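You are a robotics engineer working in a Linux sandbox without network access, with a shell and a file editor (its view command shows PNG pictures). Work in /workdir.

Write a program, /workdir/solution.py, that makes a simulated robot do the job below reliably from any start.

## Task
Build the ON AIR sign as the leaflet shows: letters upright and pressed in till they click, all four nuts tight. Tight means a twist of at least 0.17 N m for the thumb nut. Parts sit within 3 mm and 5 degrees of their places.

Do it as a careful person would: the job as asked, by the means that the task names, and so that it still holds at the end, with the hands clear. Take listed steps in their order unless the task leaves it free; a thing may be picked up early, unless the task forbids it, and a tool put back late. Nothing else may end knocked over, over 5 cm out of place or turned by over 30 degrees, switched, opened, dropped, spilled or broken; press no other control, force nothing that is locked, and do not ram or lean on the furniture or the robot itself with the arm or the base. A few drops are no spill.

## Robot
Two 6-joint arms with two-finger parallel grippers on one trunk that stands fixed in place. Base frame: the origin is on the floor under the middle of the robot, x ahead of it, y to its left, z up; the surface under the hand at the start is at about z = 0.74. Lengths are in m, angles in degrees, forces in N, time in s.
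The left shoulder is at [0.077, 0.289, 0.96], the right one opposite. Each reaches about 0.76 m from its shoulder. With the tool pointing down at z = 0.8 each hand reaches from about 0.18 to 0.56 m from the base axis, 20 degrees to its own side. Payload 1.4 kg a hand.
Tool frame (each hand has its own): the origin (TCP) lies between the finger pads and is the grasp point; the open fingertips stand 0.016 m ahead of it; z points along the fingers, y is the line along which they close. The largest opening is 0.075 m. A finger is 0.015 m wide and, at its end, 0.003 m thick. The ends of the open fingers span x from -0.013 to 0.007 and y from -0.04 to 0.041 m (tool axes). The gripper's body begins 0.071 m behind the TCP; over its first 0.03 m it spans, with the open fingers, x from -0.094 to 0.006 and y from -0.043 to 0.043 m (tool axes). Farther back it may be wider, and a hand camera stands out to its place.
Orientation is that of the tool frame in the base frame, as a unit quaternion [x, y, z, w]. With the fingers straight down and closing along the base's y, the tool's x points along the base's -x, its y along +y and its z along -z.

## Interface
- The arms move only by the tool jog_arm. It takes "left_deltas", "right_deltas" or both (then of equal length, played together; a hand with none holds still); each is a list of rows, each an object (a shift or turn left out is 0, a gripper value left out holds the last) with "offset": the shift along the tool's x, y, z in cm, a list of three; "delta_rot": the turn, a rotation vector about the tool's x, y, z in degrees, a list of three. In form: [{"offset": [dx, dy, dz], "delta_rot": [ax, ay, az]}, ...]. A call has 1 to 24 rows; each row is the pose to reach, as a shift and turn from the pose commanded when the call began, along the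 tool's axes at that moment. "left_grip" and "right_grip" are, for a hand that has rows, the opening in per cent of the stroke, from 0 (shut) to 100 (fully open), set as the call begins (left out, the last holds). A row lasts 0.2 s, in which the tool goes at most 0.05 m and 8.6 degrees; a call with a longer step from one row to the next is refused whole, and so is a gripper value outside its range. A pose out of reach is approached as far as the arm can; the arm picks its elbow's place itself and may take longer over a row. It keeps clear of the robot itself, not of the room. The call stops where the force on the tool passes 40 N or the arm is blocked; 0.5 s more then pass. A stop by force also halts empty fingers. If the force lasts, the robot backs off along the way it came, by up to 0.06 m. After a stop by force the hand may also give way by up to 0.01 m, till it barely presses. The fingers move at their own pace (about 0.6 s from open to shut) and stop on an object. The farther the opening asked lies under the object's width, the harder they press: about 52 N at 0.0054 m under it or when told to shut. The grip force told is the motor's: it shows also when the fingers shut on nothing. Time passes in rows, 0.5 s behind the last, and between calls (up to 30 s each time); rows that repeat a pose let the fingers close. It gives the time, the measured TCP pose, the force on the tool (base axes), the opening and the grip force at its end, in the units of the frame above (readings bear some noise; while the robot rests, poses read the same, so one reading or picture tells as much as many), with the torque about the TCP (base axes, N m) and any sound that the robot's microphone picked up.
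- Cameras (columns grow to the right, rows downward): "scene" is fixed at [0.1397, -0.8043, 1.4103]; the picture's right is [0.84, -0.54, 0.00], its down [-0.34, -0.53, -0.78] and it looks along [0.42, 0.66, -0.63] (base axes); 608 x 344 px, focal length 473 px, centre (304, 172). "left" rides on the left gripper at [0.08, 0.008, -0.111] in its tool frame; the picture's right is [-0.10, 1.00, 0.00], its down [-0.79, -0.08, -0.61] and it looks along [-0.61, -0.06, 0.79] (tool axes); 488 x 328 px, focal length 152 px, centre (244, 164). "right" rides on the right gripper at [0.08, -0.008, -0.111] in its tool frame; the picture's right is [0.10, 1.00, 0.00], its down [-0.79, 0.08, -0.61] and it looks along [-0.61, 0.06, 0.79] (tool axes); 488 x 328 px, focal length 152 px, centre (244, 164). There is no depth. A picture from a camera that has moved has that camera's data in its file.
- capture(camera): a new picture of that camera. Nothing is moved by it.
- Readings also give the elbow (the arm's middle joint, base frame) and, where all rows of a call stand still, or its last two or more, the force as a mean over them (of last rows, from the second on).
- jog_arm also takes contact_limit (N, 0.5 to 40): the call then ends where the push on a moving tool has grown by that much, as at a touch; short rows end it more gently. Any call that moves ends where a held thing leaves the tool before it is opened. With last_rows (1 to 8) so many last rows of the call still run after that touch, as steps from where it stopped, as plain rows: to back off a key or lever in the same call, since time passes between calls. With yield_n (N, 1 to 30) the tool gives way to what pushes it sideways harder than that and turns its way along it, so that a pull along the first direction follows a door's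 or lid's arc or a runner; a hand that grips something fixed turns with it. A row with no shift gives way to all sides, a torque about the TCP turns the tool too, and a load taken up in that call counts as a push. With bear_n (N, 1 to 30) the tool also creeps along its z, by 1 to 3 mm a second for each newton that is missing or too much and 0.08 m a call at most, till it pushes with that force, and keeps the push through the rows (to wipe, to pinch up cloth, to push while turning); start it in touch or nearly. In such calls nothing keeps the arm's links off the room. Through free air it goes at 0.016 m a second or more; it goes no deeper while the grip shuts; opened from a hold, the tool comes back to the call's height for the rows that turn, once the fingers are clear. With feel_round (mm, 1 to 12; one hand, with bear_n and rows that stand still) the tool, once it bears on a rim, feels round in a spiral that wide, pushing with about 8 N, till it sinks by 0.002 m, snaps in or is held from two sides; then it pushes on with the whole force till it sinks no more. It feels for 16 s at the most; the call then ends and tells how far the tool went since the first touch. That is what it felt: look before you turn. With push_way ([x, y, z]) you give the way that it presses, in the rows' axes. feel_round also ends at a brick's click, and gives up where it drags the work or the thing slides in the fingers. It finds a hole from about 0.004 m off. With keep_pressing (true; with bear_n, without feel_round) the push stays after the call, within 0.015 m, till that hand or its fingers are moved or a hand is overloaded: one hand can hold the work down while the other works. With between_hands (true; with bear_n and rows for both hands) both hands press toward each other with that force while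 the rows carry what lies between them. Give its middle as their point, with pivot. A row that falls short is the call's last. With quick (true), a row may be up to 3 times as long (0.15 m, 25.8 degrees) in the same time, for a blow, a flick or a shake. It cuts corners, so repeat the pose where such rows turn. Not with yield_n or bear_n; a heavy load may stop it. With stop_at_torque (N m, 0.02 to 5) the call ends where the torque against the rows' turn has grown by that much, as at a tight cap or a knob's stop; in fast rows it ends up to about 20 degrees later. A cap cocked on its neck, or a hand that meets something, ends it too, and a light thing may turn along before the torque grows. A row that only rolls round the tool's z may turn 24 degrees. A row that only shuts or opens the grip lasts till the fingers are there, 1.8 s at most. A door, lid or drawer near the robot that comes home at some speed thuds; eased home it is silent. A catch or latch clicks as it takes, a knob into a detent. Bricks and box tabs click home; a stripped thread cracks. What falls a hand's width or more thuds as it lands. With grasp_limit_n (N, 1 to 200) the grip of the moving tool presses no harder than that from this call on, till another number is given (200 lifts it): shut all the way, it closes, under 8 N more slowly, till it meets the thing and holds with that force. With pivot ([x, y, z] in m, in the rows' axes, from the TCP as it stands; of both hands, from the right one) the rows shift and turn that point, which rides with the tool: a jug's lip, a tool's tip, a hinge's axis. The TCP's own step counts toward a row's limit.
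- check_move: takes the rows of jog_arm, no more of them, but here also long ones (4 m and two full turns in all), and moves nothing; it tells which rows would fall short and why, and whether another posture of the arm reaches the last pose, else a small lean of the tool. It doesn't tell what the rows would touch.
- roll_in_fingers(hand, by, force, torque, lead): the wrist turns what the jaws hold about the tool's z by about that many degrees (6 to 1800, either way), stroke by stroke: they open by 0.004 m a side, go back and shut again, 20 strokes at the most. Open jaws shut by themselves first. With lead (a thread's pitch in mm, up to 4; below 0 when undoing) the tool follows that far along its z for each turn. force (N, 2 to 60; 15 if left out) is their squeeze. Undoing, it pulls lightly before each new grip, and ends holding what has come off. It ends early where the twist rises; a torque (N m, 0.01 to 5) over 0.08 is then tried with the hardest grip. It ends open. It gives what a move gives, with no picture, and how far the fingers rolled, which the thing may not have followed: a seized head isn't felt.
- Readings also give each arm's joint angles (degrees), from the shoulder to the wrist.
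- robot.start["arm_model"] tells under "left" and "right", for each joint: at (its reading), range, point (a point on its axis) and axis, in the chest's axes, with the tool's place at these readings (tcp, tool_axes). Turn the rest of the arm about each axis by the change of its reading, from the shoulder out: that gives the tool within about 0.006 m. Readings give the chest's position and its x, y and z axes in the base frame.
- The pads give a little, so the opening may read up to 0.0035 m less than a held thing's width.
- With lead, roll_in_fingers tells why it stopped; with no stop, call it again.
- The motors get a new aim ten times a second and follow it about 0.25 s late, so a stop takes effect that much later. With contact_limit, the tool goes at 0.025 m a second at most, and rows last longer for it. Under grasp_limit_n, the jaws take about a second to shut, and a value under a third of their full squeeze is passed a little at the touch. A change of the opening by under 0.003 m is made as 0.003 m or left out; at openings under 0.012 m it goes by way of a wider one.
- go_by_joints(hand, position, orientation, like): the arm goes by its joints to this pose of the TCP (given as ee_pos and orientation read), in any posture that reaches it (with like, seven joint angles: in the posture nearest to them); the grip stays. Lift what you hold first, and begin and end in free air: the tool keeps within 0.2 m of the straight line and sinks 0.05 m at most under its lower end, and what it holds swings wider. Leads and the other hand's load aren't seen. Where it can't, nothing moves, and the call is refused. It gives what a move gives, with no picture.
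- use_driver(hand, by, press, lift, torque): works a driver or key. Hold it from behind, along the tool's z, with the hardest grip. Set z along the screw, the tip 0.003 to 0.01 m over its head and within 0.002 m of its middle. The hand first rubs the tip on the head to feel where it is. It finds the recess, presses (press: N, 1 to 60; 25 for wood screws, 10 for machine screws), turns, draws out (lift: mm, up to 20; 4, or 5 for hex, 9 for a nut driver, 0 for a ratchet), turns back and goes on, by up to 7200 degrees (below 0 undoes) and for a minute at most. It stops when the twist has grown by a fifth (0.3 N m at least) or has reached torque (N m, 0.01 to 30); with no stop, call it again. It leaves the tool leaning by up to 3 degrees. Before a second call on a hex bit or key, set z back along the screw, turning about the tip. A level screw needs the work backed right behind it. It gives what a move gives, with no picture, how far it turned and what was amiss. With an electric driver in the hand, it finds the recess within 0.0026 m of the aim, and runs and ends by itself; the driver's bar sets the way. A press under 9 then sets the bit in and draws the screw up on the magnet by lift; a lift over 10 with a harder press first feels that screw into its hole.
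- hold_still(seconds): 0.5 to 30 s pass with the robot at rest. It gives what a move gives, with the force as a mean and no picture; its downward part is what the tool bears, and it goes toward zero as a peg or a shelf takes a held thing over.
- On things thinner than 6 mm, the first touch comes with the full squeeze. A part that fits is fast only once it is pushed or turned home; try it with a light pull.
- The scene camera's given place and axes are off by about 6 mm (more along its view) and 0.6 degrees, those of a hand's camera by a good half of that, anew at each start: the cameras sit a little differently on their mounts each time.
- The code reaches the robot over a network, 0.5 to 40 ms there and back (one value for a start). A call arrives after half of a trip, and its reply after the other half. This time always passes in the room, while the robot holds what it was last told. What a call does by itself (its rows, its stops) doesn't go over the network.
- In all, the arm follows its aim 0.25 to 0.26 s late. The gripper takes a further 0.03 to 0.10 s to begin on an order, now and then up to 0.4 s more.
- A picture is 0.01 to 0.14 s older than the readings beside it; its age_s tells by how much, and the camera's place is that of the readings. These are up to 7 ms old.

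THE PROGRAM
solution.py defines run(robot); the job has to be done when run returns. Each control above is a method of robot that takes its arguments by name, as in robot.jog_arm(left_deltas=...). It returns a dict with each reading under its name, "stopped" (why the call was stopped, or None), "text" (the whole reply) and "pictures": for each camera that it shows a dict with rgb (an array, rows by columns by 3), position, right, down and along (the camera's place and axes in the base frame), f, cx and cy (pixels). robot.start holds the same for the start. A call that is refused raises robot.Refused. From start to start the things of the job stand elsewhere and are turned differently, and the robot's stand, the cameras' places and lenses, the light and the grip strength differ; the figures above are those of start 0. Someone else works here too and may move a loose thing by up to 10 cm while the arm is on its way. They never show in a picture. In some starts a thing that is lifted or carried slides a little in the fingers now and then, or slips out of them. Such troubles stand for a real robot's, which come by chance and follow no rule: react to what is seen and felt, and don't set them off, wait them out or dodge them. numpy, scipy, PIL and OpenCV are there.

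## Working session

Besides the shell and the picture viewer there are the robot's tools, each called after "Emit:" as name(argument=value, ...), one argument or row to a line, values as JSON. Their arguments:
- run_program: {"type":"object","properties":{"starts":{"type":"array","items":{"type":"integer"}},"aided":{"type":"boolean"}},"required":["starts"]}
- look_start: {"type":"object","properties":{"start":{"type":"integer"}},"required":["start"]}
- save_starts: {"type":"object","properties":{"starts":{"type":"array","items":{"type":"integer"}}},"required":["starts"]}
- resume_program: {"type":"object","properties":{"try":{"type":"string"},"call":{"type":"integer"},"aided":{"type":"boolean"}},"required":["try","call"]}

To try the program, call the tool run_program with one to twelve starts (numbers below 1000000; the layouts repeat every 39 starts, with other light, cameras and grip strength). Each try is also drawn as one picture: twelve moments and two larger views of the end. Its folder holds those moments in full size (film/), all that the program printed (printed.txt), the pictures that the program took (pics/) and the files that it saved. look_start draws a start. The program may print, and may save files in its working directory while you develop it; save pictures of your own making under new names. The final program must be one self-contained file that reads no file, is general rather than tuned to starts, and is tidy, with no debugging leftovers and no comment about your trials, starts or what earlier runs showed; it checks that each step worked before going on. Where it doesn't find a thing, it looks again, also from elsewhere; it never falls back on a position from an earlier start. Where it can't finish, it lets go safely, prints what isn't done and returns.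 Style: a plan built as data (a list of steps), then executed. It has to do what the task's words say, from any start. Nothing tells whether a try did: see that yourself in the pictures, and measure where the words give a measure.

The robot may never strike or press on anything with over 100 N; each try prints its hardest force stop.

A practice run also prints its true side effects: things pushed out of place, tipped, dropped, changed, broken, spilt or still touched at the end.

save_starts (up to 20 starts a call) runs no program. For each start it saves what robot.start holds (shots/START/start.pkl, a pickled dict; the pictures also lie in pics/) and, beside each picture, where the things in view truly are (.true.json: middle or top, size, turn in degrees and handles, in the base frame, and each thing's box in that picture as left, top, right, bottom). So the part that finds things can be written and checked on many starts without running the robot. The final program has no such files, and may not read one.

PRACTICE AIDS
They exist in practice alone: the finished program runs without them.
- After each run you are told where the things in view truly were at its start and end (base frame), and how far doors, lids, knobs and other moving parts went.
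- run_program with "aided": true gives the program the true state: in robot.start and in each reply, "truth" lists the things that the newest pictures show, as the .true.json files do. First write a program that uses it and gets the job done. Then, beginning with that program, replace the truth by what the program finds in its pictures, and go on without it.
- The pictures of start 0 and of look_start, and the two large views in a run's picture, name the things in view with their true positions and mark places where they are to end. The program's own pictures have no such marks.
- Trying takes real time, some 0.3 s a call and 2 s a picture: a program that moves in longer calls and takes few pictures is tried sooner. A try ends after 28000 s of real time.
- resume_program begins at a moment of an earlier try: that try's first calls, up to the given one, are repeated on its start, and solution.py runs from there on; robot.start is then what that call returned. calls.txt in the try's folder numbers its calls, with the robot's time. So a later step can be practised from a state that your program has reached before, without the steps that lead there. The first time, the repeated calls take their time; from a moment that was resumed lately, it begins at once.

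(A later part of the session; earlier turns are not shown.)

View /workdir/v/a.png

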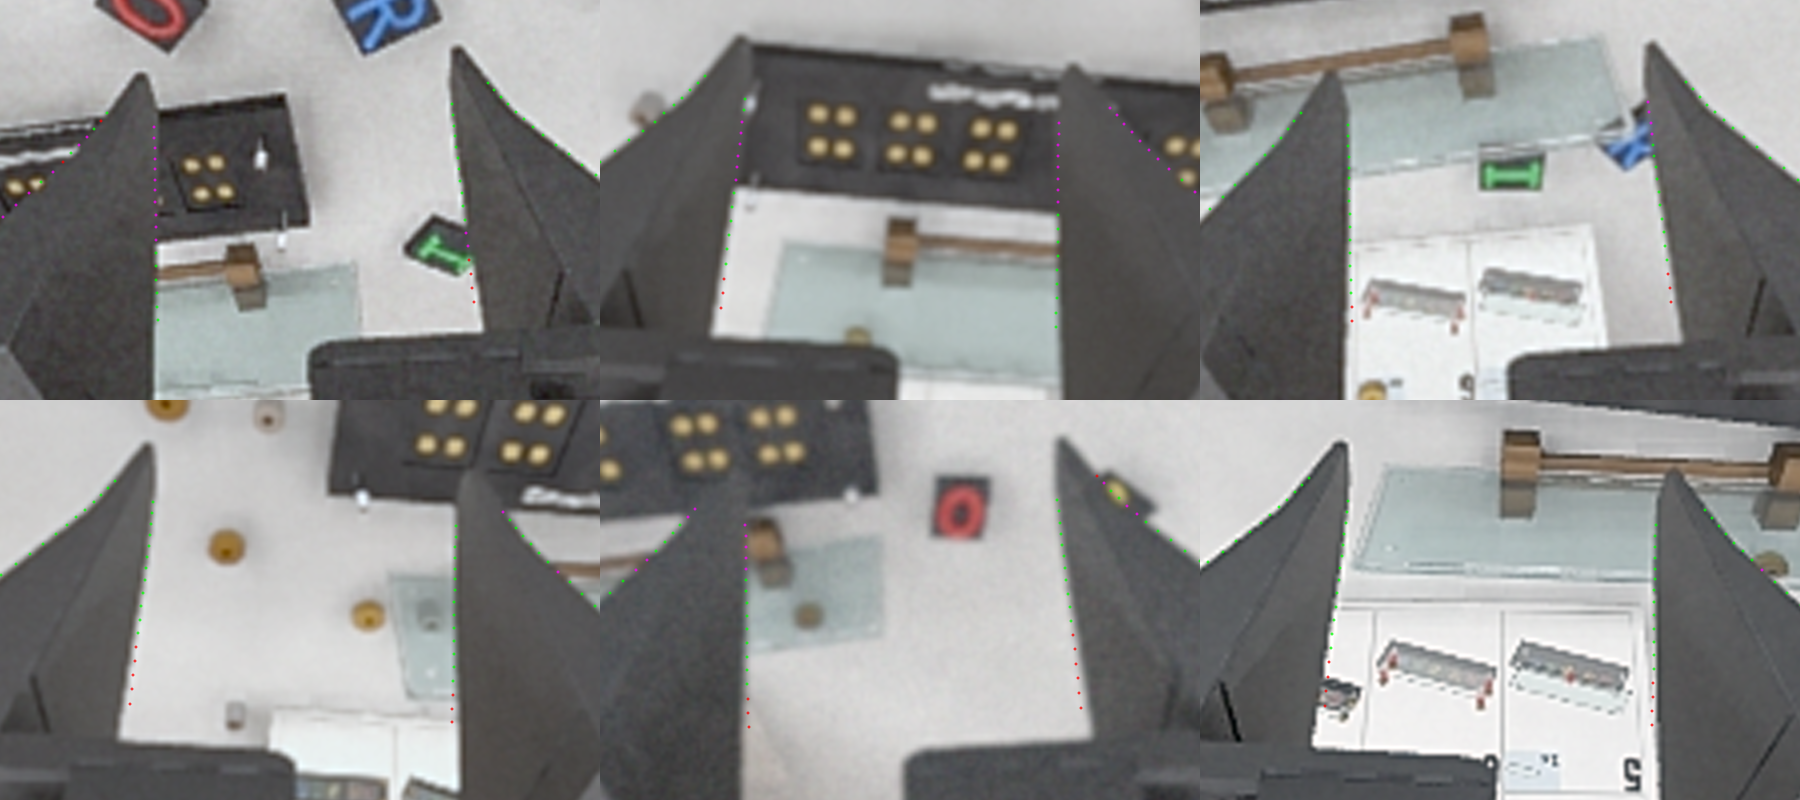

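```bash
cd /workdir && ls && cat src/a_geometry.py
```

```text
D.pkl
__pycache__
a1.py
build.py
core.py
dbg.py
g0.py
g1.py
g2.py
g3.py
g4.py
g5.py
g6.py
k0.py
kin.py
lay.py
mont.py
pics
runs
shots
solution.py
src
start0
t1.py
tab.py
v
xl.py
"""Builds the ON AIR sign: five letter tiles, four sleeves, the clear cover, four thumb nuts.

The hand cameras first calibrate both arms on the sign case and find the parts. Each part is then
picked, measured in the fingers, set on its place by sight and feel, and checked.
Poses are 4 x 4 matrices in the base frame; lengths are in metres and angles in degrees.
"""
import itertools
from dataclasses import dataclass, field

import cv2
import numpy as np
from scipy import ndimage
from scipy.spatial.transform import Rotation

# ---------------------------------------------------------------------------------------------
# Poses
# ---------------------------------------------------------------------------------------------

X, Y, Z = 0, 1, 2


def turn(axis, degrees):
    """The pose (or poses) turned about one of the axes."""
    angle = np.radians(degrees)
    pose = np.zeros(np.shape(angle) + (4, 4))
    i, j = (axis + 1) % 3, (axis + 2) % 3
    pose[..., axis, axis] = pose[..., 3, 3] = 1.0
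    pose[..., i, i] = pose[..., j, j] = np.cos(angle)
    pose[..., j, i], pose[..., i, j] = np.sin(angle), -np.sin(angle)
    return pose


def shift(x=0.0, y=0.0, z=0.0):
    pose = np.eye(4)
    pose[:3, 3] = x, y, z
    return pose


def frame(rotation, position):
    pose = shift(*position)
    pose[:3, :3] = rotation
    return pose


def small_motion(step):
    """The pose for three shifts followed by a rotation vector in degrees."""
    return frame(Rotation.from_rotvec(step[3:], degrees=True).as_matrix(), step[:3])


def as_step(pose):
    """The inverse of small_motion, for one pose or several."""
    rotation = Rotation.from_matrix(pose[..., :3, :3]).as_rotvec(degrees=True)
    return np.concatenate([pose[..., :3, 3], rotation], axis=-1)


def inverse(pose):
    return np.linalg.inv(pose)


def carry(pose, points):
    """Points given in the frame of a pose (or of several), in the outer frame."""
    return np.asarray(points) @ np.swapaxes(pose[..., :3, :3], -1, -2) + (
        pose[..., None, :3, 3] if pose.ndim > 2 else pose[:3, 3])


def place_of(pose):
    return pose[..., :3, 3]


def yaw_of(pose):
    return np.degrees(np.arctan2(pose[1, 0], pose[0, 0]))


def lean_of(pose):
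    """How far the z axis of a pose leans from the vertical."""
    return np.degrees(np.arccos(np.clip(pose[2, 2], -1, 1)))


def wrapped(degrees, period=360.0):
    return (degrees + period / 2) % period - period / 2


def norm(vectors):
    return np.linalg.norm(vectors, axis=-1)


def flat_gap(a, b):
    """The distance between two poses, seen from above."""
    return norm(a[:2, 3] - b[:2, 3])


def between(a, b, count):
    """Poses in even steps from a (left out) to b."""
    step = as_step(inverse(a) @ b)
    return np.array([a @ small_motion(step * (i + 1) / count) for i in range(count)])


def box_corners(low, high):
    return np.array(list(itertools.product(*zip(low, high))), float)


def circle(radius, z, count=24):
    angle = np.linspace(0, 2 * np.pi, count, endpoint=False)
    return np.c_[radius * np.cos(angle), radius * np.sin(angle), np.full(count, z)]


def along(line, spacing):
    """Points about `spacing` apart on a polyline, and the line's direction at each."""
    points, directions = [], []
    for a, b in zip(line[:-1], line[1:]):
        count = max(1, round(norm(b - a) / spacing))
        points.append(a + np.outer((np.arange(count) + 0.5) / count, b - a))
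        directions.append(np.tile((b - a) / norm(b - a), (count, 1)))
    return np.vstack(points), np.vstack(directions)


# ---------------------------------------------------------------------------------------------
# The kit. Each part's origin is under its middle; x runs along the words, y up the letters.
# ---------------------------------------------------------------------------------------------

TABLE = 0.74
CASE = box_corners((-0.180, -0.054, 0), (0.180, 0.054, 0.018))
CASE_TOP = 0.018
POCKET_FLOOR = 0.014
POCKETS = {"O": -0.116, "N": -0.064, "A": 0.012, "I": 0.064, "R": 0.116}
PADS = np.array([(x, y, 0.0143) for x in (-0.00836, 0.00836) for y in (-0.0132, 0.0132)])
PAD_WIDTH = 0.008
STUDS = [(x, y) for x in (-0.162, 0.162) for y in (0.036, -0.036)]
STUD_TOP = 0.057
STUD_RADIUS = 0.003

TILE_HEIGHT = 0.014
TILE = box_corners((-0.021, -0.026, 0), (0.021, 0.026, TILE_HEIGHT))
TUBE_HEIGHT = 0.016
TUBE_WIDTH = 0.0052
STROKES_MM = {
    "O": [[(12 * np.cos(a), 18 * np.sin(a)) for a in np.linspace(0, 2 * np.pi, 25)]],
    "N": [[(-11, -18), (-11, 18), (11, -18), (11, 18)]],
    "A": [[(-13, -18), (0, 18), (13, -18)], [(-8.5, -6), (8.5, -6)]],
    "I": [[(0, -18), (0, 18)], [(-8, 18), (8, 18)], [(-8, -18), (8, -18)]],
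    "R": [[(-11, -18), (-11, 18), (2, 18), (8, 15.5), (11, 9), (8, 2), (2, -1), (-11, -1)],
          [(-1, -1), (11, -18)]],
}
STROKES = {letter: [np.c_[np.array(line) / 1000, np.full(len(line), TUBE_HEIGHT)] for line in lines]
           for letter, lines in STROKES_MM.items()}
SAME_UPSIDE_DOWN = "ONI"
LETTER_COLOURS = {"O": (1.0, 0.25, 0.22), "N": (1.0, 0.52, 0.20), "A": (1.0, 0.90, 0.25),
                  "I": (0.32, 1.0, 0.42), "R": (0.30, 0.60, 1.0)}


@dataclass(frozen=True)
class Ring:
    """A round part with a bore; below `waist` it narrows to a collar."""
    radius: float
    height: float
    bore: float
    waist: float = 0.0


RINGS = {"sleeve": Ring(0.009, 0.020, 0.0035), "nut": Ring(0.0123, 0.015, 0.003, 0.004)}

COVER_HALF = np.array([0.180, 0.054])
COVER_THICKNESS = 0.005
COVER_FOOT = 0.008
COVER_SEAT = CASE_TOP + RINGS["sleeve"].height
NUT_SEAT = COVER_SEAT + COVER_THICKNESS
STAND = box_corners((-0.102, -0.028, 0), (0.102, 0.028, 0.024))

# ---------------------------------------------------------------------------------------------
# The arms as built. Joints: base, shoulder, elbow, wrist pitch, wrist yaw, wrist roll.
# ---------------------------------------------------------------------------------------------

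SIDES = {"left": 1.0, "right": -1.0}
UPPER_ARM, FOREARM, WRIST, HAND = (0, 0, 0.264), (0.245, 0, 0.06), (0, 0, -0.074), (-0.044, 0, -0.1663)
JOINT_LOW = np.array([-100.0, -88, 19, -88, 2, -118])
JOINT_HIGH = np.array([100.0, 118, 175, 88, 178, 118])
DOWN = turn(Y, 180)
FINGERTIP = 0.016
STROKE = 0.075
CAMERA_FOCUS_CENTRE = 0.5


def foot_of(side):
    return np.array([0.06, 0.3 * side, 0.96])


def forward(side, joints):
    """The tool pose, and the places of shoulder, elbow, wrist pitch and wrist yaw."""
    q = np.moveaxis(np.asarray(joints, float), -1, 0)
    shoulder = shift(*foot_of(side)) @ turn(Z, -side * q[0]) @ shift(0.02)
    elbow = shoulder @ turn(Y, q[1]) @ shift(*UPPER_ARM)
    pitch = elbow @ turn(Y, q[2] - 90) @ shift(*FOREARM)
    yaw = pitch @ turn(Y, q[3] - 90) @ shift(*WRIST)
    tool = yaw @ turn(X, side * (q[4] - 90)) @ turn(Z, side * q[5]) @ shift(*HAND) @ DOWN
    return tool, np.stack([place_of(link) for link in (shoulder, elbow, pitch, yaw)], axis=-2)


def backward(side, tool):
    """The joint angles for a tool pose (or several); NaN where it is out of reach."""
    wrist = tool @ DOWN @ inverse(shift(*HAND))
    x, y, z = np.moveaxis(place_of(wrist) - foot_of(side), -1, 0)
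    heading = np.degrees(np.arctan2(y, x))
    local = turn(Z, -heading) @ wrist
    yaw = np.arcsin(np.clip(-local[..., 1, 2], -1, 1))
    pitch = np.arctan2(local[..., 0, 2], local[..., 2, 2])
    roll = np.arctan2(local[..., 1, 0], local[..., 1, 1])
    out, up = np.hypot(x, y) - 0.02 - WRIST[2] * np.sin(pitch), z - WRIST[2] * np.cos(pitch)
    upper, fore = norm(UPPER_ARM), norm(FOREARM)
    cosine = (out ** 2 + up ** 2 - upper ** 2 - fore ** 2) / (2 * upper * fore)
    bend = np.arccos(np.where(np.abs(cosine) < 1, cosine, np.nan))
    shoulder = np.degrees(np.arctan2(out, up) - np.arctan2(fore * np.sin(bend), upper + fore * cosine))
    elbow = np.degrees(bend + np.arctan2(FOREARM[2], FOREARM[0]))
    return np.stack([-side * heading, shoulder, elbow, np.degrees(pitch) - shoulder - elbow + 180,
                     90 + side * np.degrees(yaw), side * np.degrees(roll)], axis=-1)


def joint_room(joints):
    """Degrees left to the nearest joint limit; negative where a pose cannot be reached."""
    room = np.minimum(joints - JOINT_LOW, JOINT_HIGH - joints).min(axis=-1)
    return np.nan_to_num(room, nan=-99.0)


def gravity_load(side, joints):
    """The torque of the arm's own weight on each joint, roughly."""
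    tool, links = forward(side, joints)
    shoulder, elbow, pitch, yaw = np.moveaxis(links, -2, 0)
    middles = [(shoulder + elbow) / 2, (elbow + pitch) / 2, (pitch + yaw) / 2, yaw + 0.06 * tool[..., :3, 2]]
    weights = [11.8, 9.8, 3.9, 8.8]
    heading = turn(Z, -side * np.asarray(joints)[..., 0])
    outward, across = heading[..., :3, 0], heading[..., :3, 1]
    load = np.zeros(np.shape(joints))
    for joint, pivot in enumerate((shoulder, elbow, pitch)):
        lever = sum(w * (middle - pivot) for w, middle in zip(weights[joint:], middles[joint:]))
        load[..., joint + 1] = (lever * outward).sum(-1)
    yaw_axis = np.cross(across, (pitch - yaw) / norm(WRIST))
    load[..., 4] = side * (np.cross(middles[3] - yaw, (0, 0, -weights[3])) * yaw_axis).sum(-1)
    return load


def camera_mount(side):
    """Where the hand camera is meant to sit in the tool frame."""
    right, down, ahead = (-0.0973 * side, 0.9953, 0), (-0.787, -0.0768 * side, -0.6122), (-0.6094, -0.0598 * side, 0.7906)
    return frame(Rotation.from_matrix(np.array([right, down, ahead]).T).as_matrix(), (0.0803, 0.0079 * side, -0.1106))


# A finger's outline in the tool frame, with y counted outward from its gripping face.
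FINGER_FRONT = np.array([(4.5, 4.4, 4), (4.5, 7.4, -7), (4.5, 10.2, -15), (4.5, 15.6, -27), (4.5, 21.8, -42)]) / 1000
FINGER_BACK = np.array([(-8.5, 0, 16), (-14, 0, 10), (-21, 0, 2), (-31, 0, -10), (-42, 0, -21.5)]) / 1000
FINGER = np.array([(-8, 0, 17), (5, 0, 17), (-8, 3, 17), (5, 3, 17), (6, 22, -43), (6, 26, -71), (6, 0, -71),
                   (-94, 0, -71), (-94, 26, -71)]) / 1000
GRIPPER_BODY = box_corners((-0.094, -0.043, -0.101), (0.007, 0.043, -0.060))


def on_finger(points, sign, opening):
    """Points of a finger's outline in the tool frame, for the finger on one side."""
    return (points + (0, opening / 2, 0)) * (1, sign, 1)
```

```bash
cd /workdir && cat src/b_vision.py && cat build.py dbg.py t1.py xl.py lay.py
```

```text
# ---------------------------------------------------------------------------------------------
# Pictures, and fitting the outline of a known thing to them
# ---------------------------------------------------------------------------------------------

class View:
    """A hand camera's picture, white-balanced on the table, and the pose it was taken from."""

    def __init__(self, picture, camera, tool, opening):
        self.camera, self.tool, self.opening = camera, tool, opening
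        self.focus = picture["f"]
        self.centre = np.array([picture["cx"], picture["cy"]]) - 0.5
        raw = np.asarray(picture["rgb"], np.float32)
        self.height, self.width = raw.shape[:2]
        self.gripper = np.zeros(raw.shape[:2], np.uint8)
        for shape in [on_finger(FINGER, sign, opening) for sign in (-1, 1)] + [GRIPPER_BODY]:
            self.blot(self.gripper, carry(tool, shape))
        self.rgb = raw / self.table_colour(raw)
        self.grey = self.rgb.mean(axis=2)

    def table_colour(self, raw):
        grid = np.mgrid[0.2:0.72:0.01, -0.6:0.6:0.01, TABLE:TABLE + 0.001].reshape(3, -1).T
        pixels = self.project(grid)
        pixels = pixels[self.sees(pixels, self.gripper)]
        colours = self.sample(raw, pixels) if len(pixels) > 30 else raw[::4, ::4].reshape(-1, 3)
        low, high = np.percentile(colours.min(axis=1), (60, 90))
        bright = (colours.min(axis=1) >= low) & (colours.min(axis=1) <= high)
        return np.maximum(np.median(colours[bright], axis=0), 40).astype(np.float32)

    def project(self, points):
        local = (np.asarray(points) - place_of(self.camera)) @ self.camera[:3, :3]
        depth = local[..., 2:]
        pixels = np.clip(local[..., :2] / np.maximum(depth, 1e-4) * self.focus, -1e4, 1e4) + self.centre
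        return np.where(depth > 0.01, pixels, -1e4)

    def on_plane(self, pixel, z):
        ray = self.camera[:3, :3] @ np.append((pixel - self.centre) / self.focus, 1)
        return place_of(self.camera) + ray * (z - self.camera[2, 3]) / ray[2]

    def sees(self, pixels, hidden, border=2):
        column, row = np.moveaxis(np.rint(pixels).astype(int), -1, 0)
        inside = (column >= border) & (column < self.width - border) & (row >= border) & (row < self.height - border)
        return inside & (hidden[row.clip(0, self.height - 1), column.clip(0, self.width - 1)] == 0)

    def sharpness(self, point):
        """Pixels per millimetre on a level surface at a point, in the worse direction."""
        pixels = self.project(point + np.array([(0, 0, 0), (1e-3, 0, 0), (0, 1e-3, 0)]))
        return np.linalg.svd(pixels[1:] - pixels[0], compute_uv=False)[1]

    def blot(self, mask, corners, border=2):
        """Marks a convex thing in a mask."""
        pixels = self.project(corners)
        if pixels.min() > -5e3:
            hull = cv2.convexHull(np.rint(pixels).astype(np.int32))
            cv2.fillConvexPoly(mask, hull, 1)
            cv2.polylines(mask, [hull], True, 1, 2 * border + 1)

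    def hiding(self, shapes):
        """The mask of what the gripper and these convex things hide."""
        mask = self.gripper.copy()
        for corners in shapes:
            self.blot(mask, corners)
        return mask

    @staticmethod
    def sample(image, pixels):
        flat = pixels.reshape(-1, 2).astype(np.float32)
        rows = np.resize(flat, (len(flat) // 1024 + 1, 1024, 2))
        values = cv2.remap(image, rows, None, cv2.INTER_CUBIC, borderMode=cv2.BORDER_REPLICATE)
        return values.reshape((-1,) + image.shape[2:])[:len(flat)].reshape(pixels.shape[:-1] + image.shape[2:])

    def colour(self, rgb):
        """How strongly each pixel shows a colour; greys give zero."""
        direction = np.array(rgb, np.float32) - np.mean(rgb, dtype=np.float32)
        return self.rgb @ (direction / (direction @ direction))

    def tint(self):
        """The blue-green cast that the cover gives to what lies behind it."""
        return (self.rgb[..., 1] - self.rgb[..., 0]) / (self.rgb[..., 1] + self.rgb[..., 0] + 0.2) * 10


@dataclass
class Marks:
    """Points on lines of a thing, in its own frame. A line of no width is an edge that is bright on
    the right of its direction; one with a width is a bright stripe."""
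    points: np.ndarray
    directions: np.ndarray
    image: np.ndarray
    hidden: np.ndarray
    width: float = 0.0
    contrast: float = 0.15
    noise: float = 0.5


def outline(view, pose, corners, image, hidden, spacing, **options):
    """Marks round the silhouette of a convex thing that is brighter than what lies behind it."""
    order = cv2.convexHull(view.project(carry(pose, corners)).astype(np.float32), returnPoints=False).ravel()
    return Marks(*along(corners[np.append(order, order[0])], spacing), image, hidden, **options)


def letter_marks(view, letter, hidden, offset=(0, 0, 0)):
    """Marks along a letter's tubes, clear of where they meet."""
    lines = [along(line, 0.003) for line in STROKES[letter]]
    points, directions = (np.vstack(part) for part in zip(*lines))
    offsets = points[None] - points[:, None]
    across = norm(np.cross(offsets, directions[:, None]))
    alone = ~((norm(offsets) < 1.4 * TUBE_WIDTH) & (across > 0.5 * TUBE_WIDTH)).any(axis=1)
    return Marks(points[alone] + offset, directions[alone], view.colour(LETTER_COLOURS[letter]), hidden,
                 width=TUBE_WIDTH)


def measure(view, pose, marks, reach):
    """Looks across each mark for its line. Returns the marks' points that are in view, their normals
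    in the picture, where along the normal the line lies, and whether one was there."""
    points = carry(pose, marks.points)
    directions = marks.directions @ pose[:3, :3].T
    pixels = view.project(points)
    tangents = view.project(points + 1e-3 * directions) - pixels
    tangents /= norm(tangents)[:, None] + 1e-9
    normals = tangents[:, ::-1] * (-1, 1)
    sideways = np.cross(directions, pose[:3, 2]) * marks.width / 2
    half = np.abs(((view.project(points + sideways) - pixels) * normals).sum(axis=1))
    keep = np.ones(len(points), bool)
    for sign in (-1, 0, 1):
        keep &= view.sees(pixels + sign * normals * (half + 1)[:, None], marks.hidden)
    pixels, tangents, normals, half = pixels[keep], tangents[keep], normals[keep], half[keep]
    steps = np.arange(-2 * reach - 1, 2 * reach + 2) / 2

    def slope(offset):
        distances = (steps + offset[:, None])[..., None, None] * normals[:, None, None]
        strip = pixels[:, None, None] + distances + np.array([-0.7, 0, 0.7])[:, None] * tangents[:, None, None]
        return sum(weight * view.sample(marks.image, strip + gap * normals[:, None, None]).mean(axis=2)
                   for gap, weight in ((-1.3, -0.5), (-0.6, -0.5), (0.6, 0.5), (1.3, 0.5)))

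    if not keep.any():
        return marks.points[keep], normals, np.zeros(0), np.zeros(0, bool)
    half = np.maximum(half, 0.9) if marks.width else half
    response = (slope(-half) - slope(half)) / 2 if marks.width else slope(half)
    best = (response * np.exp(-0.5 * (steps / (1.2 * reach)) ** 2))[:, 1:-1].argmax(axis=1) + 1
    rows = np.arange(len(best))
    for _ in range(2):
        best = (best + np.argmax([response[rows, best + k] for k in (-1, 0, 1)], axis=0) - 1).clip(1, len(steps) - 2)
    before, peak, after = (response[rows, best + k] for k in (-1, 0, 1))
    offset = steps[best] + 0.25 * (after - before) / np.maximum(2 * peak - before - after, 1e-6)
    found = (peak > marks.contrast) & (peak >= before) & (peak >= after)
    return marks.points[keep], normals, (pixels * normals).sum(axis=1) + np.where(found, offset, 0), found


@dataclass
class Fit:
    """A fitted pose, what the picture tells of it (in its own axes), and per group of marks how many
    were in view and how many of those agree."""
    pose: np.ndarray
    information: np.ndarray
    seen: np.ndarray
    agreed: np.ndarray

    def share(self, groups=slice(None)):
        return self.agreed[groups].sum() / max(self.seen[groups].sum(), 1)


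def spread(shift_sigma, turn_sigma):
    """The covariance of a pose from standard deviations along and about its axes."""
    return np.diag(np.r_[np.broadcast_to(shift_sigma, 3), np.broadcast_to(turn_sigma, 3)] ** 2.0)


def fit_pose(view, marks_at, start, covariance, reaches=(4, 2, 1.5)):
    """Moves a thing from its expected pose until its marks lie on the lines in the picture."""
    pose, prior = start, inverse(covariance)
    probes = np.array([1e-5] * 3 + [1e-2] * 3)
    for reach in reaches:
        groups = marks_at(pose, reach)
        measured = [measure(view, pose, marks, reach) for marks in groups]
        points, normals, targets, found = (np.concatenate(part) for part in zip(*measured))
        group = np.repeat(np.arange(len(groups)), [len(part[0]) for part in measured])
        noise = np.array([marks.noise for marks in groups])[group]

        def errors(at):
            return targets - (view.project(carry(at, points)) * normals).sum(axis=1)

        for scale in (reach, reach / 2, reach / 4, reach / 4):
            error = errors(pose)
            slopes = np.array([error - errors(pose @ small_motion(step)) for step in np.diag(probes)]).T / probes
            weights = found / noise ** 2 / (1 + (error / max(scale, 0.4)) ** 2) ** 2
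            information = slopes.T @ (slopes * weights[:, None])
            pull = slopes.T @ (weights * error) - prior @ as_step(inverse(start) @ pose)
            pose = pose @ small_motion(np.linalg.solve(information + prior, pull))
    agreed = found & (np.abs(errors(pose)) < 0.8)
    return Fit(pose, information, np.bincount(group, minlength=len(groups)),
               np.bincount(group[agreed], minlength=len(groups)))


def fit_fingers(view):
    """Where the fingers truly are, as seen by their own camera."""
    nothing = np.zeros_like(view.gripper)
    marks = []
    for sign in (-1, 1):
        for line, way in ((FINGER_FRONT, -sign), (FINGER_BACK, sign)):
            marks.append(Marks(*along(on_finger(line, sign, view.opening)[::way], 0.003), view.grey, nothing))
    return fit_pose(view, lambda pose, reach: marks, view.tool, spread(0.003, 0.4), (8, 4, 2, 1.5))


def fit_tile(view, letter, start, covariance, reaches=(4, 2, 1.5), body=True):
    """The first group of marks is the letter, the second the dark body against the table."""
    tubes, darkness = letter_marks(view, letter, view.gripper), -view.grey

    def marks_at(pose, reach):
        hidden = view.hiding([carry(pose, np.vstack(STROKES[letter]))])
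        return [tubes] + [outline(view, pose, TILE, darkness, hidden, 0.004, contrast=0.2)] * body

    return fit_pose(view, marks_at, start, covariance, reaches)


def ring_shape(kind):
    ring = RINGS[kind]
    return np.vstack([circle(ring.radius, ring.waist), circle(ring.radius, ring.height)])


BRASS = (1.0, 0.65, 0.15)


def fit_ring(view, kind, start, covariance, reaches=(4, 2, 1.5)):
    """The first group of marks is the dark bore; a nut adds its brass outline."""
    ring = RINGS[kind]
    darkness, brass = -np.log(view.rgb.max(axis=2).clip(0) + 0.25), view.colour(BRASS)
    nothing = np.zeros_like(view.gripper)

    def marks_at(pose, reach):
        marks = [outline(view, pose, circle(ring.bore, ring.height, 12), darkness, nothing, 0.01, noise=0.35)]
        if kind == "nut":
            marks.append(outline(view, pose, ring_shape(kind), brass, view.gripper, 0.004, contrast=0.08))
        return marks

    return fit_pose(view, marks_at, start, covariance, reaches)


def fit_case(view, start, covariance, letters, others, reaches):
    """The first group of marks is the case's outline. One for each pocket follows: its gold pads, or
    its tile if it is among `letters`. `others` are the corners of things that may hide them."""
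    darkness, gold, hidden = -view.grey, view.rgb[..., 0].copy(), view.hiding(others)
    crossing = np.repeat(np.eye(3)[:2], len(PADS), axis=0)
    tubes = {letter: letter_marks(view, letter, hidden, (POCKETS[letter], 0, POCKET_FLOOR)) for letter in letters}

    def marks_at(pose, reach):
        tiles = [carry(pose @ shift(POCKETS[letter], 0, POCKET_FLOOR), TILE) for letter in letters]
        behind = view.hiding(others + tiles)
        marks = [outline(view, pose, CASE, darkness, behind, 0.008, contrast=0.2, noise=0.7)]
        for letter, x in POCKETS.items() if reach <= 4 else ():
            pads = Marks(np.tile(PADS + (x, 0, 0), (2, 1)), crossing, gold, behind, PAD_WIDTH, noise=0.15)
            marks.append(tubes.get(letter, pads))
        return marks

    return fit_pose(view, marks_at, start, covariance, reaches)
import glob,sys
src=''.join(open(f).read() for f in sorted(glob.glob('/workdir/src/*.py')))
open('/workdir/core.py','w').write(src)
if len(sys.argv)>1:
    open('/workdir/solution.py','w').write(src+(''.join('\n\n'+open(f).read() for f in sys.argv[1:]) if sys.argv[1]!='final' else ''))
import numpy as np, cv2, pickle
from PIL import Image
np.set_printoptions(precision=2,suppress=True,linewidth=200)
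def overlay(core,view,pose,groups,reach=1.5,scale=4,crop=None,gamma=.7):
    im=cv2.resize((np.clip(view.rgb*.8,0,1)**gamma*255).astype(np.uint8),None,fx=scale,fy=scale,interpolation=cv2.INTER_CUBIC)
    allp=[]
    for m in groups:
        P,n,t,f=core.measure(view,pose,m,reach)
        if not len(P): continue
        u=view.project(core.carry(pose,P));e=t-(u*n).sum(1);allp.append(u)
        for a,b,ee,ff in zip(u,n,e,f):
            c=(0,255,0) if ff and abs(ee)<.8 else (255,0,0) if ff else (255,0,255)
            p=(a+.5)*scale-.5;cv2.circle(im,tuple(np.rint(p).astype(int)),1,c,-1)
    if crop and allp:
        c=(np.vstack(allp).min(0)+np.vstack(allp).max(0))/2*scale;im=cv2.getRectSubPix(im,crop,tuple(np.rint(c)))
    return im
def sheet(ims,cols,out='/workdir/v/a.png'):
    h=max(i.shape[0] for i in ims);w=max(i.shape[1] for i in ims);W=np.zeros((h*((len(ims)+cols-1)//cols),w*cols,3),np.uint8)
    for k,i in enumerate(ims): W[k//cols*h:k//cols*h+i.shape[0],k%cols*w:k%cols*w+i.shape[1]]=i
    Image.fromarray(W).save(out)
def spy(core):
    f=core.fit_pose;last={}
    def g(view,marks_at,start,cov,reaches=(4,2,1.5)):
        r=f(view,marks_at,start,cov,reaches);last.update(view=view,fit=r,groups=marks_at(r.pose,reaches[-1]));return r
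    core.fit_pose=g
    return lambda **k: overlay(core,last['view'],last['fit'].pose,last['groups'],**k)
def campose(core,p): return core.frame(np.array([p['right'],p['down'],p['along']]).T,p['position'])
import core;from core import *;from dbg import *
show=spy(core)
out={h:[] for h in SIDES};ims=[]
for s in range(40):
    st=pickle.load(open(f'shots/{s}/start.pkl','rb'))
    for h in SIDES:
        p=st['pictures'][h];cam=campose(core,p);v=View(p,cam,cam@inverse(camera_mount(SIDES[h])),st[h+'_gripper_width'])
        f=fit_fingers(v)
        if f.agreed.min()>=8: out[h].append(as_step(inverse(v.tool)@f.pose)*[1e3,1e3,1e3,1,1,1])
        if s<3: ims.append(show(crop=(600,400)));print(f.seen,f.agreed)
for h in SIDES: print(h,len(out[h]),np.mean(out[h],0),np.std(out[h],0))
sheet(ims,3)
import numpy as np, pickle, sys
sys.path.insert(0,'/workdir')
from kin import *
np.set_printoptions(precision=2,suppress=True,linewidth=200)
class X:
    def __init__(s,robot):
        s.r=robot;s.o=robot.start;s.log=[('start',robot.start)];s.truth={}
        s.cmd={h:s.meas(h) for h in SIDE}
    def meas(s,h): return np.array(s.o[h+'_ee_pos']),Ro.from_quat(s.o[h+'_orientation']).as_matrix()
    def err(s,h):
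        p,R=s.meas(h);return (p-s.cmd[h][0])*1000,Ro.from_matrix(R@s.cmd[h][1].T).as_rotvec(degrees=True)
    def path(s,h,poses,**kw):
        for k in range(0,len(poses),24):
            p0,R0=s.cmd[h]
            rows=[{'offset':list(R0.T@(p-p0)*100),'delta_rot':list(Ro.from_matrix(R0.T@R).as_rotvec(degrees=True))} for p,R in poses[k:k+24]]
            s.o=s.r.jog_arm(**{h+'_deltas':rows},**kw);s.cmd[h]=poses[k:k+24][-1];s.log.append(('move',h,s.cmd[h],s.o))
            if s.o['stopped'] or 'out of reach' in s.o['text']:
                print('STOP',s.o['stopped'],[l for l in s.o['text'].split('\n') if 'reach' in l]);s.cmd[h]=s.meas(h);break
        return s.o
    def move(s,h,p,R=None,hold=2,grip=None,v=.04,w=8,**kw):
        p0,R0=s.cmd[h];p=np.array(p,float);R=R0 if R is None else R;r=Ro.from_matrix(R0.T@R).as_rotvec()
        n=int(max(1,np.ceil(np.linalg.norm(p-p0)/v),np.ceil(np.degrees(np.linalg.norm(r))/w)))
        if grip is not None: kw[h+'_grip']=grip
        return s.path(h,[(p0+(p-p0)*t,R0@Ro.from_rotvec(r*t).as_matrix()) for t in np.minimum(1,np.arange(1,n+hold+1)/n)],**kw)
    def jmove(s,h,p,R,hold=2,**kw):
        q0=ik(h,*s.cmd[h]);q1=ik(h,np.array(p),R);assert margin(q1)>0,q1
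        n=1
        while True:
            P=[fk(h,q0+(q1-q0)*i/n) for i in range(n+1)]
            if all(np.linalg.norm(a[0]-b[0])<.045 and Ro.from_matrix(a[1].T@b[1]).magnitude()<np.radians(8) for a,b in zip(P,P[1:])):break
            n+=1
        return s.path(h,P[1:]+[P[-1]]*hold,**kw)
    def cap(s,c):
        o=s.r.capture(camera=c);s.log.append(('cap',c,o,s.o));return o
    def save(s): pickle.dump(s.log,open('log.pkl','wb'))
    def thing(s,n): return [t for t in s.r.start['truth'] if t['name']==n]
def pose(h,p,yaw,tilt=0):
    az=np.degrees(np.arctan2(p[1]-.3*SIDE[h],p[0]-.06))
    return rz(az)@ry(-tilt)@rz(-az)@rz(yaw)@DOWN
import json,numpy as np
def layout(s):
    T={}
    for c in ['scene','left','right']:
        for t in json.load(open(f'/workdir/shots/{s}/pics/000_{c}.true.json'))['things']:
            T[(t['name'],tuple(t['centre']))]=t
    by={}
    for (n,c),t in T.items(): by.setdefault(n,[]).append(t)
    return by
if __name__=='__main__':
  B={'L':np.array([.06,.3]),'R':np.array([.06,-.3])}
  def rr(p): return np.linalg.norm(np.array(p[:2])-B['L']),np.linalg.norm(np.array(p[:2])-B['R'])
  f=lambda p:'%2.0f/%2.0f'%tuple(100*x for x in rr(p))
  m=lambda p:'%2.0f%s'%(100*min(rr(p)),'LR'[int(np.argmin(rr(p)))])
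  for s in range(39):
    by=layout(s);c=by['sign case'][0];a=np.radians(c['yaw']);u=np.array([np.cos(a),np.sin(a)]);v=np.array([-u[1],u[0]]);C=np.array(c['centre'][:2])
    print('%2d'%s,'%4.0f'%c['yaw'],'pock',' '.join(f(C+u*x) for x in[-.117,-.067,.017,.067,.117]),'| stud',' '.join(m(C+u*x+v*y) for x in[-.163,.163] for y in[-.038,.038]),'| tile',' '.join(m(by[k+' letter tile'][0]['centre']) for k in['red','orange','yellow','green','blue']),'| slv',' '.join(m(t['centre']) for t in by['spacer sleeve']),'| nut',' '.join(m(t['centre']) for t in by['thumb nut']),'| cov',f(by['clear cover'][0]['centre']))
```

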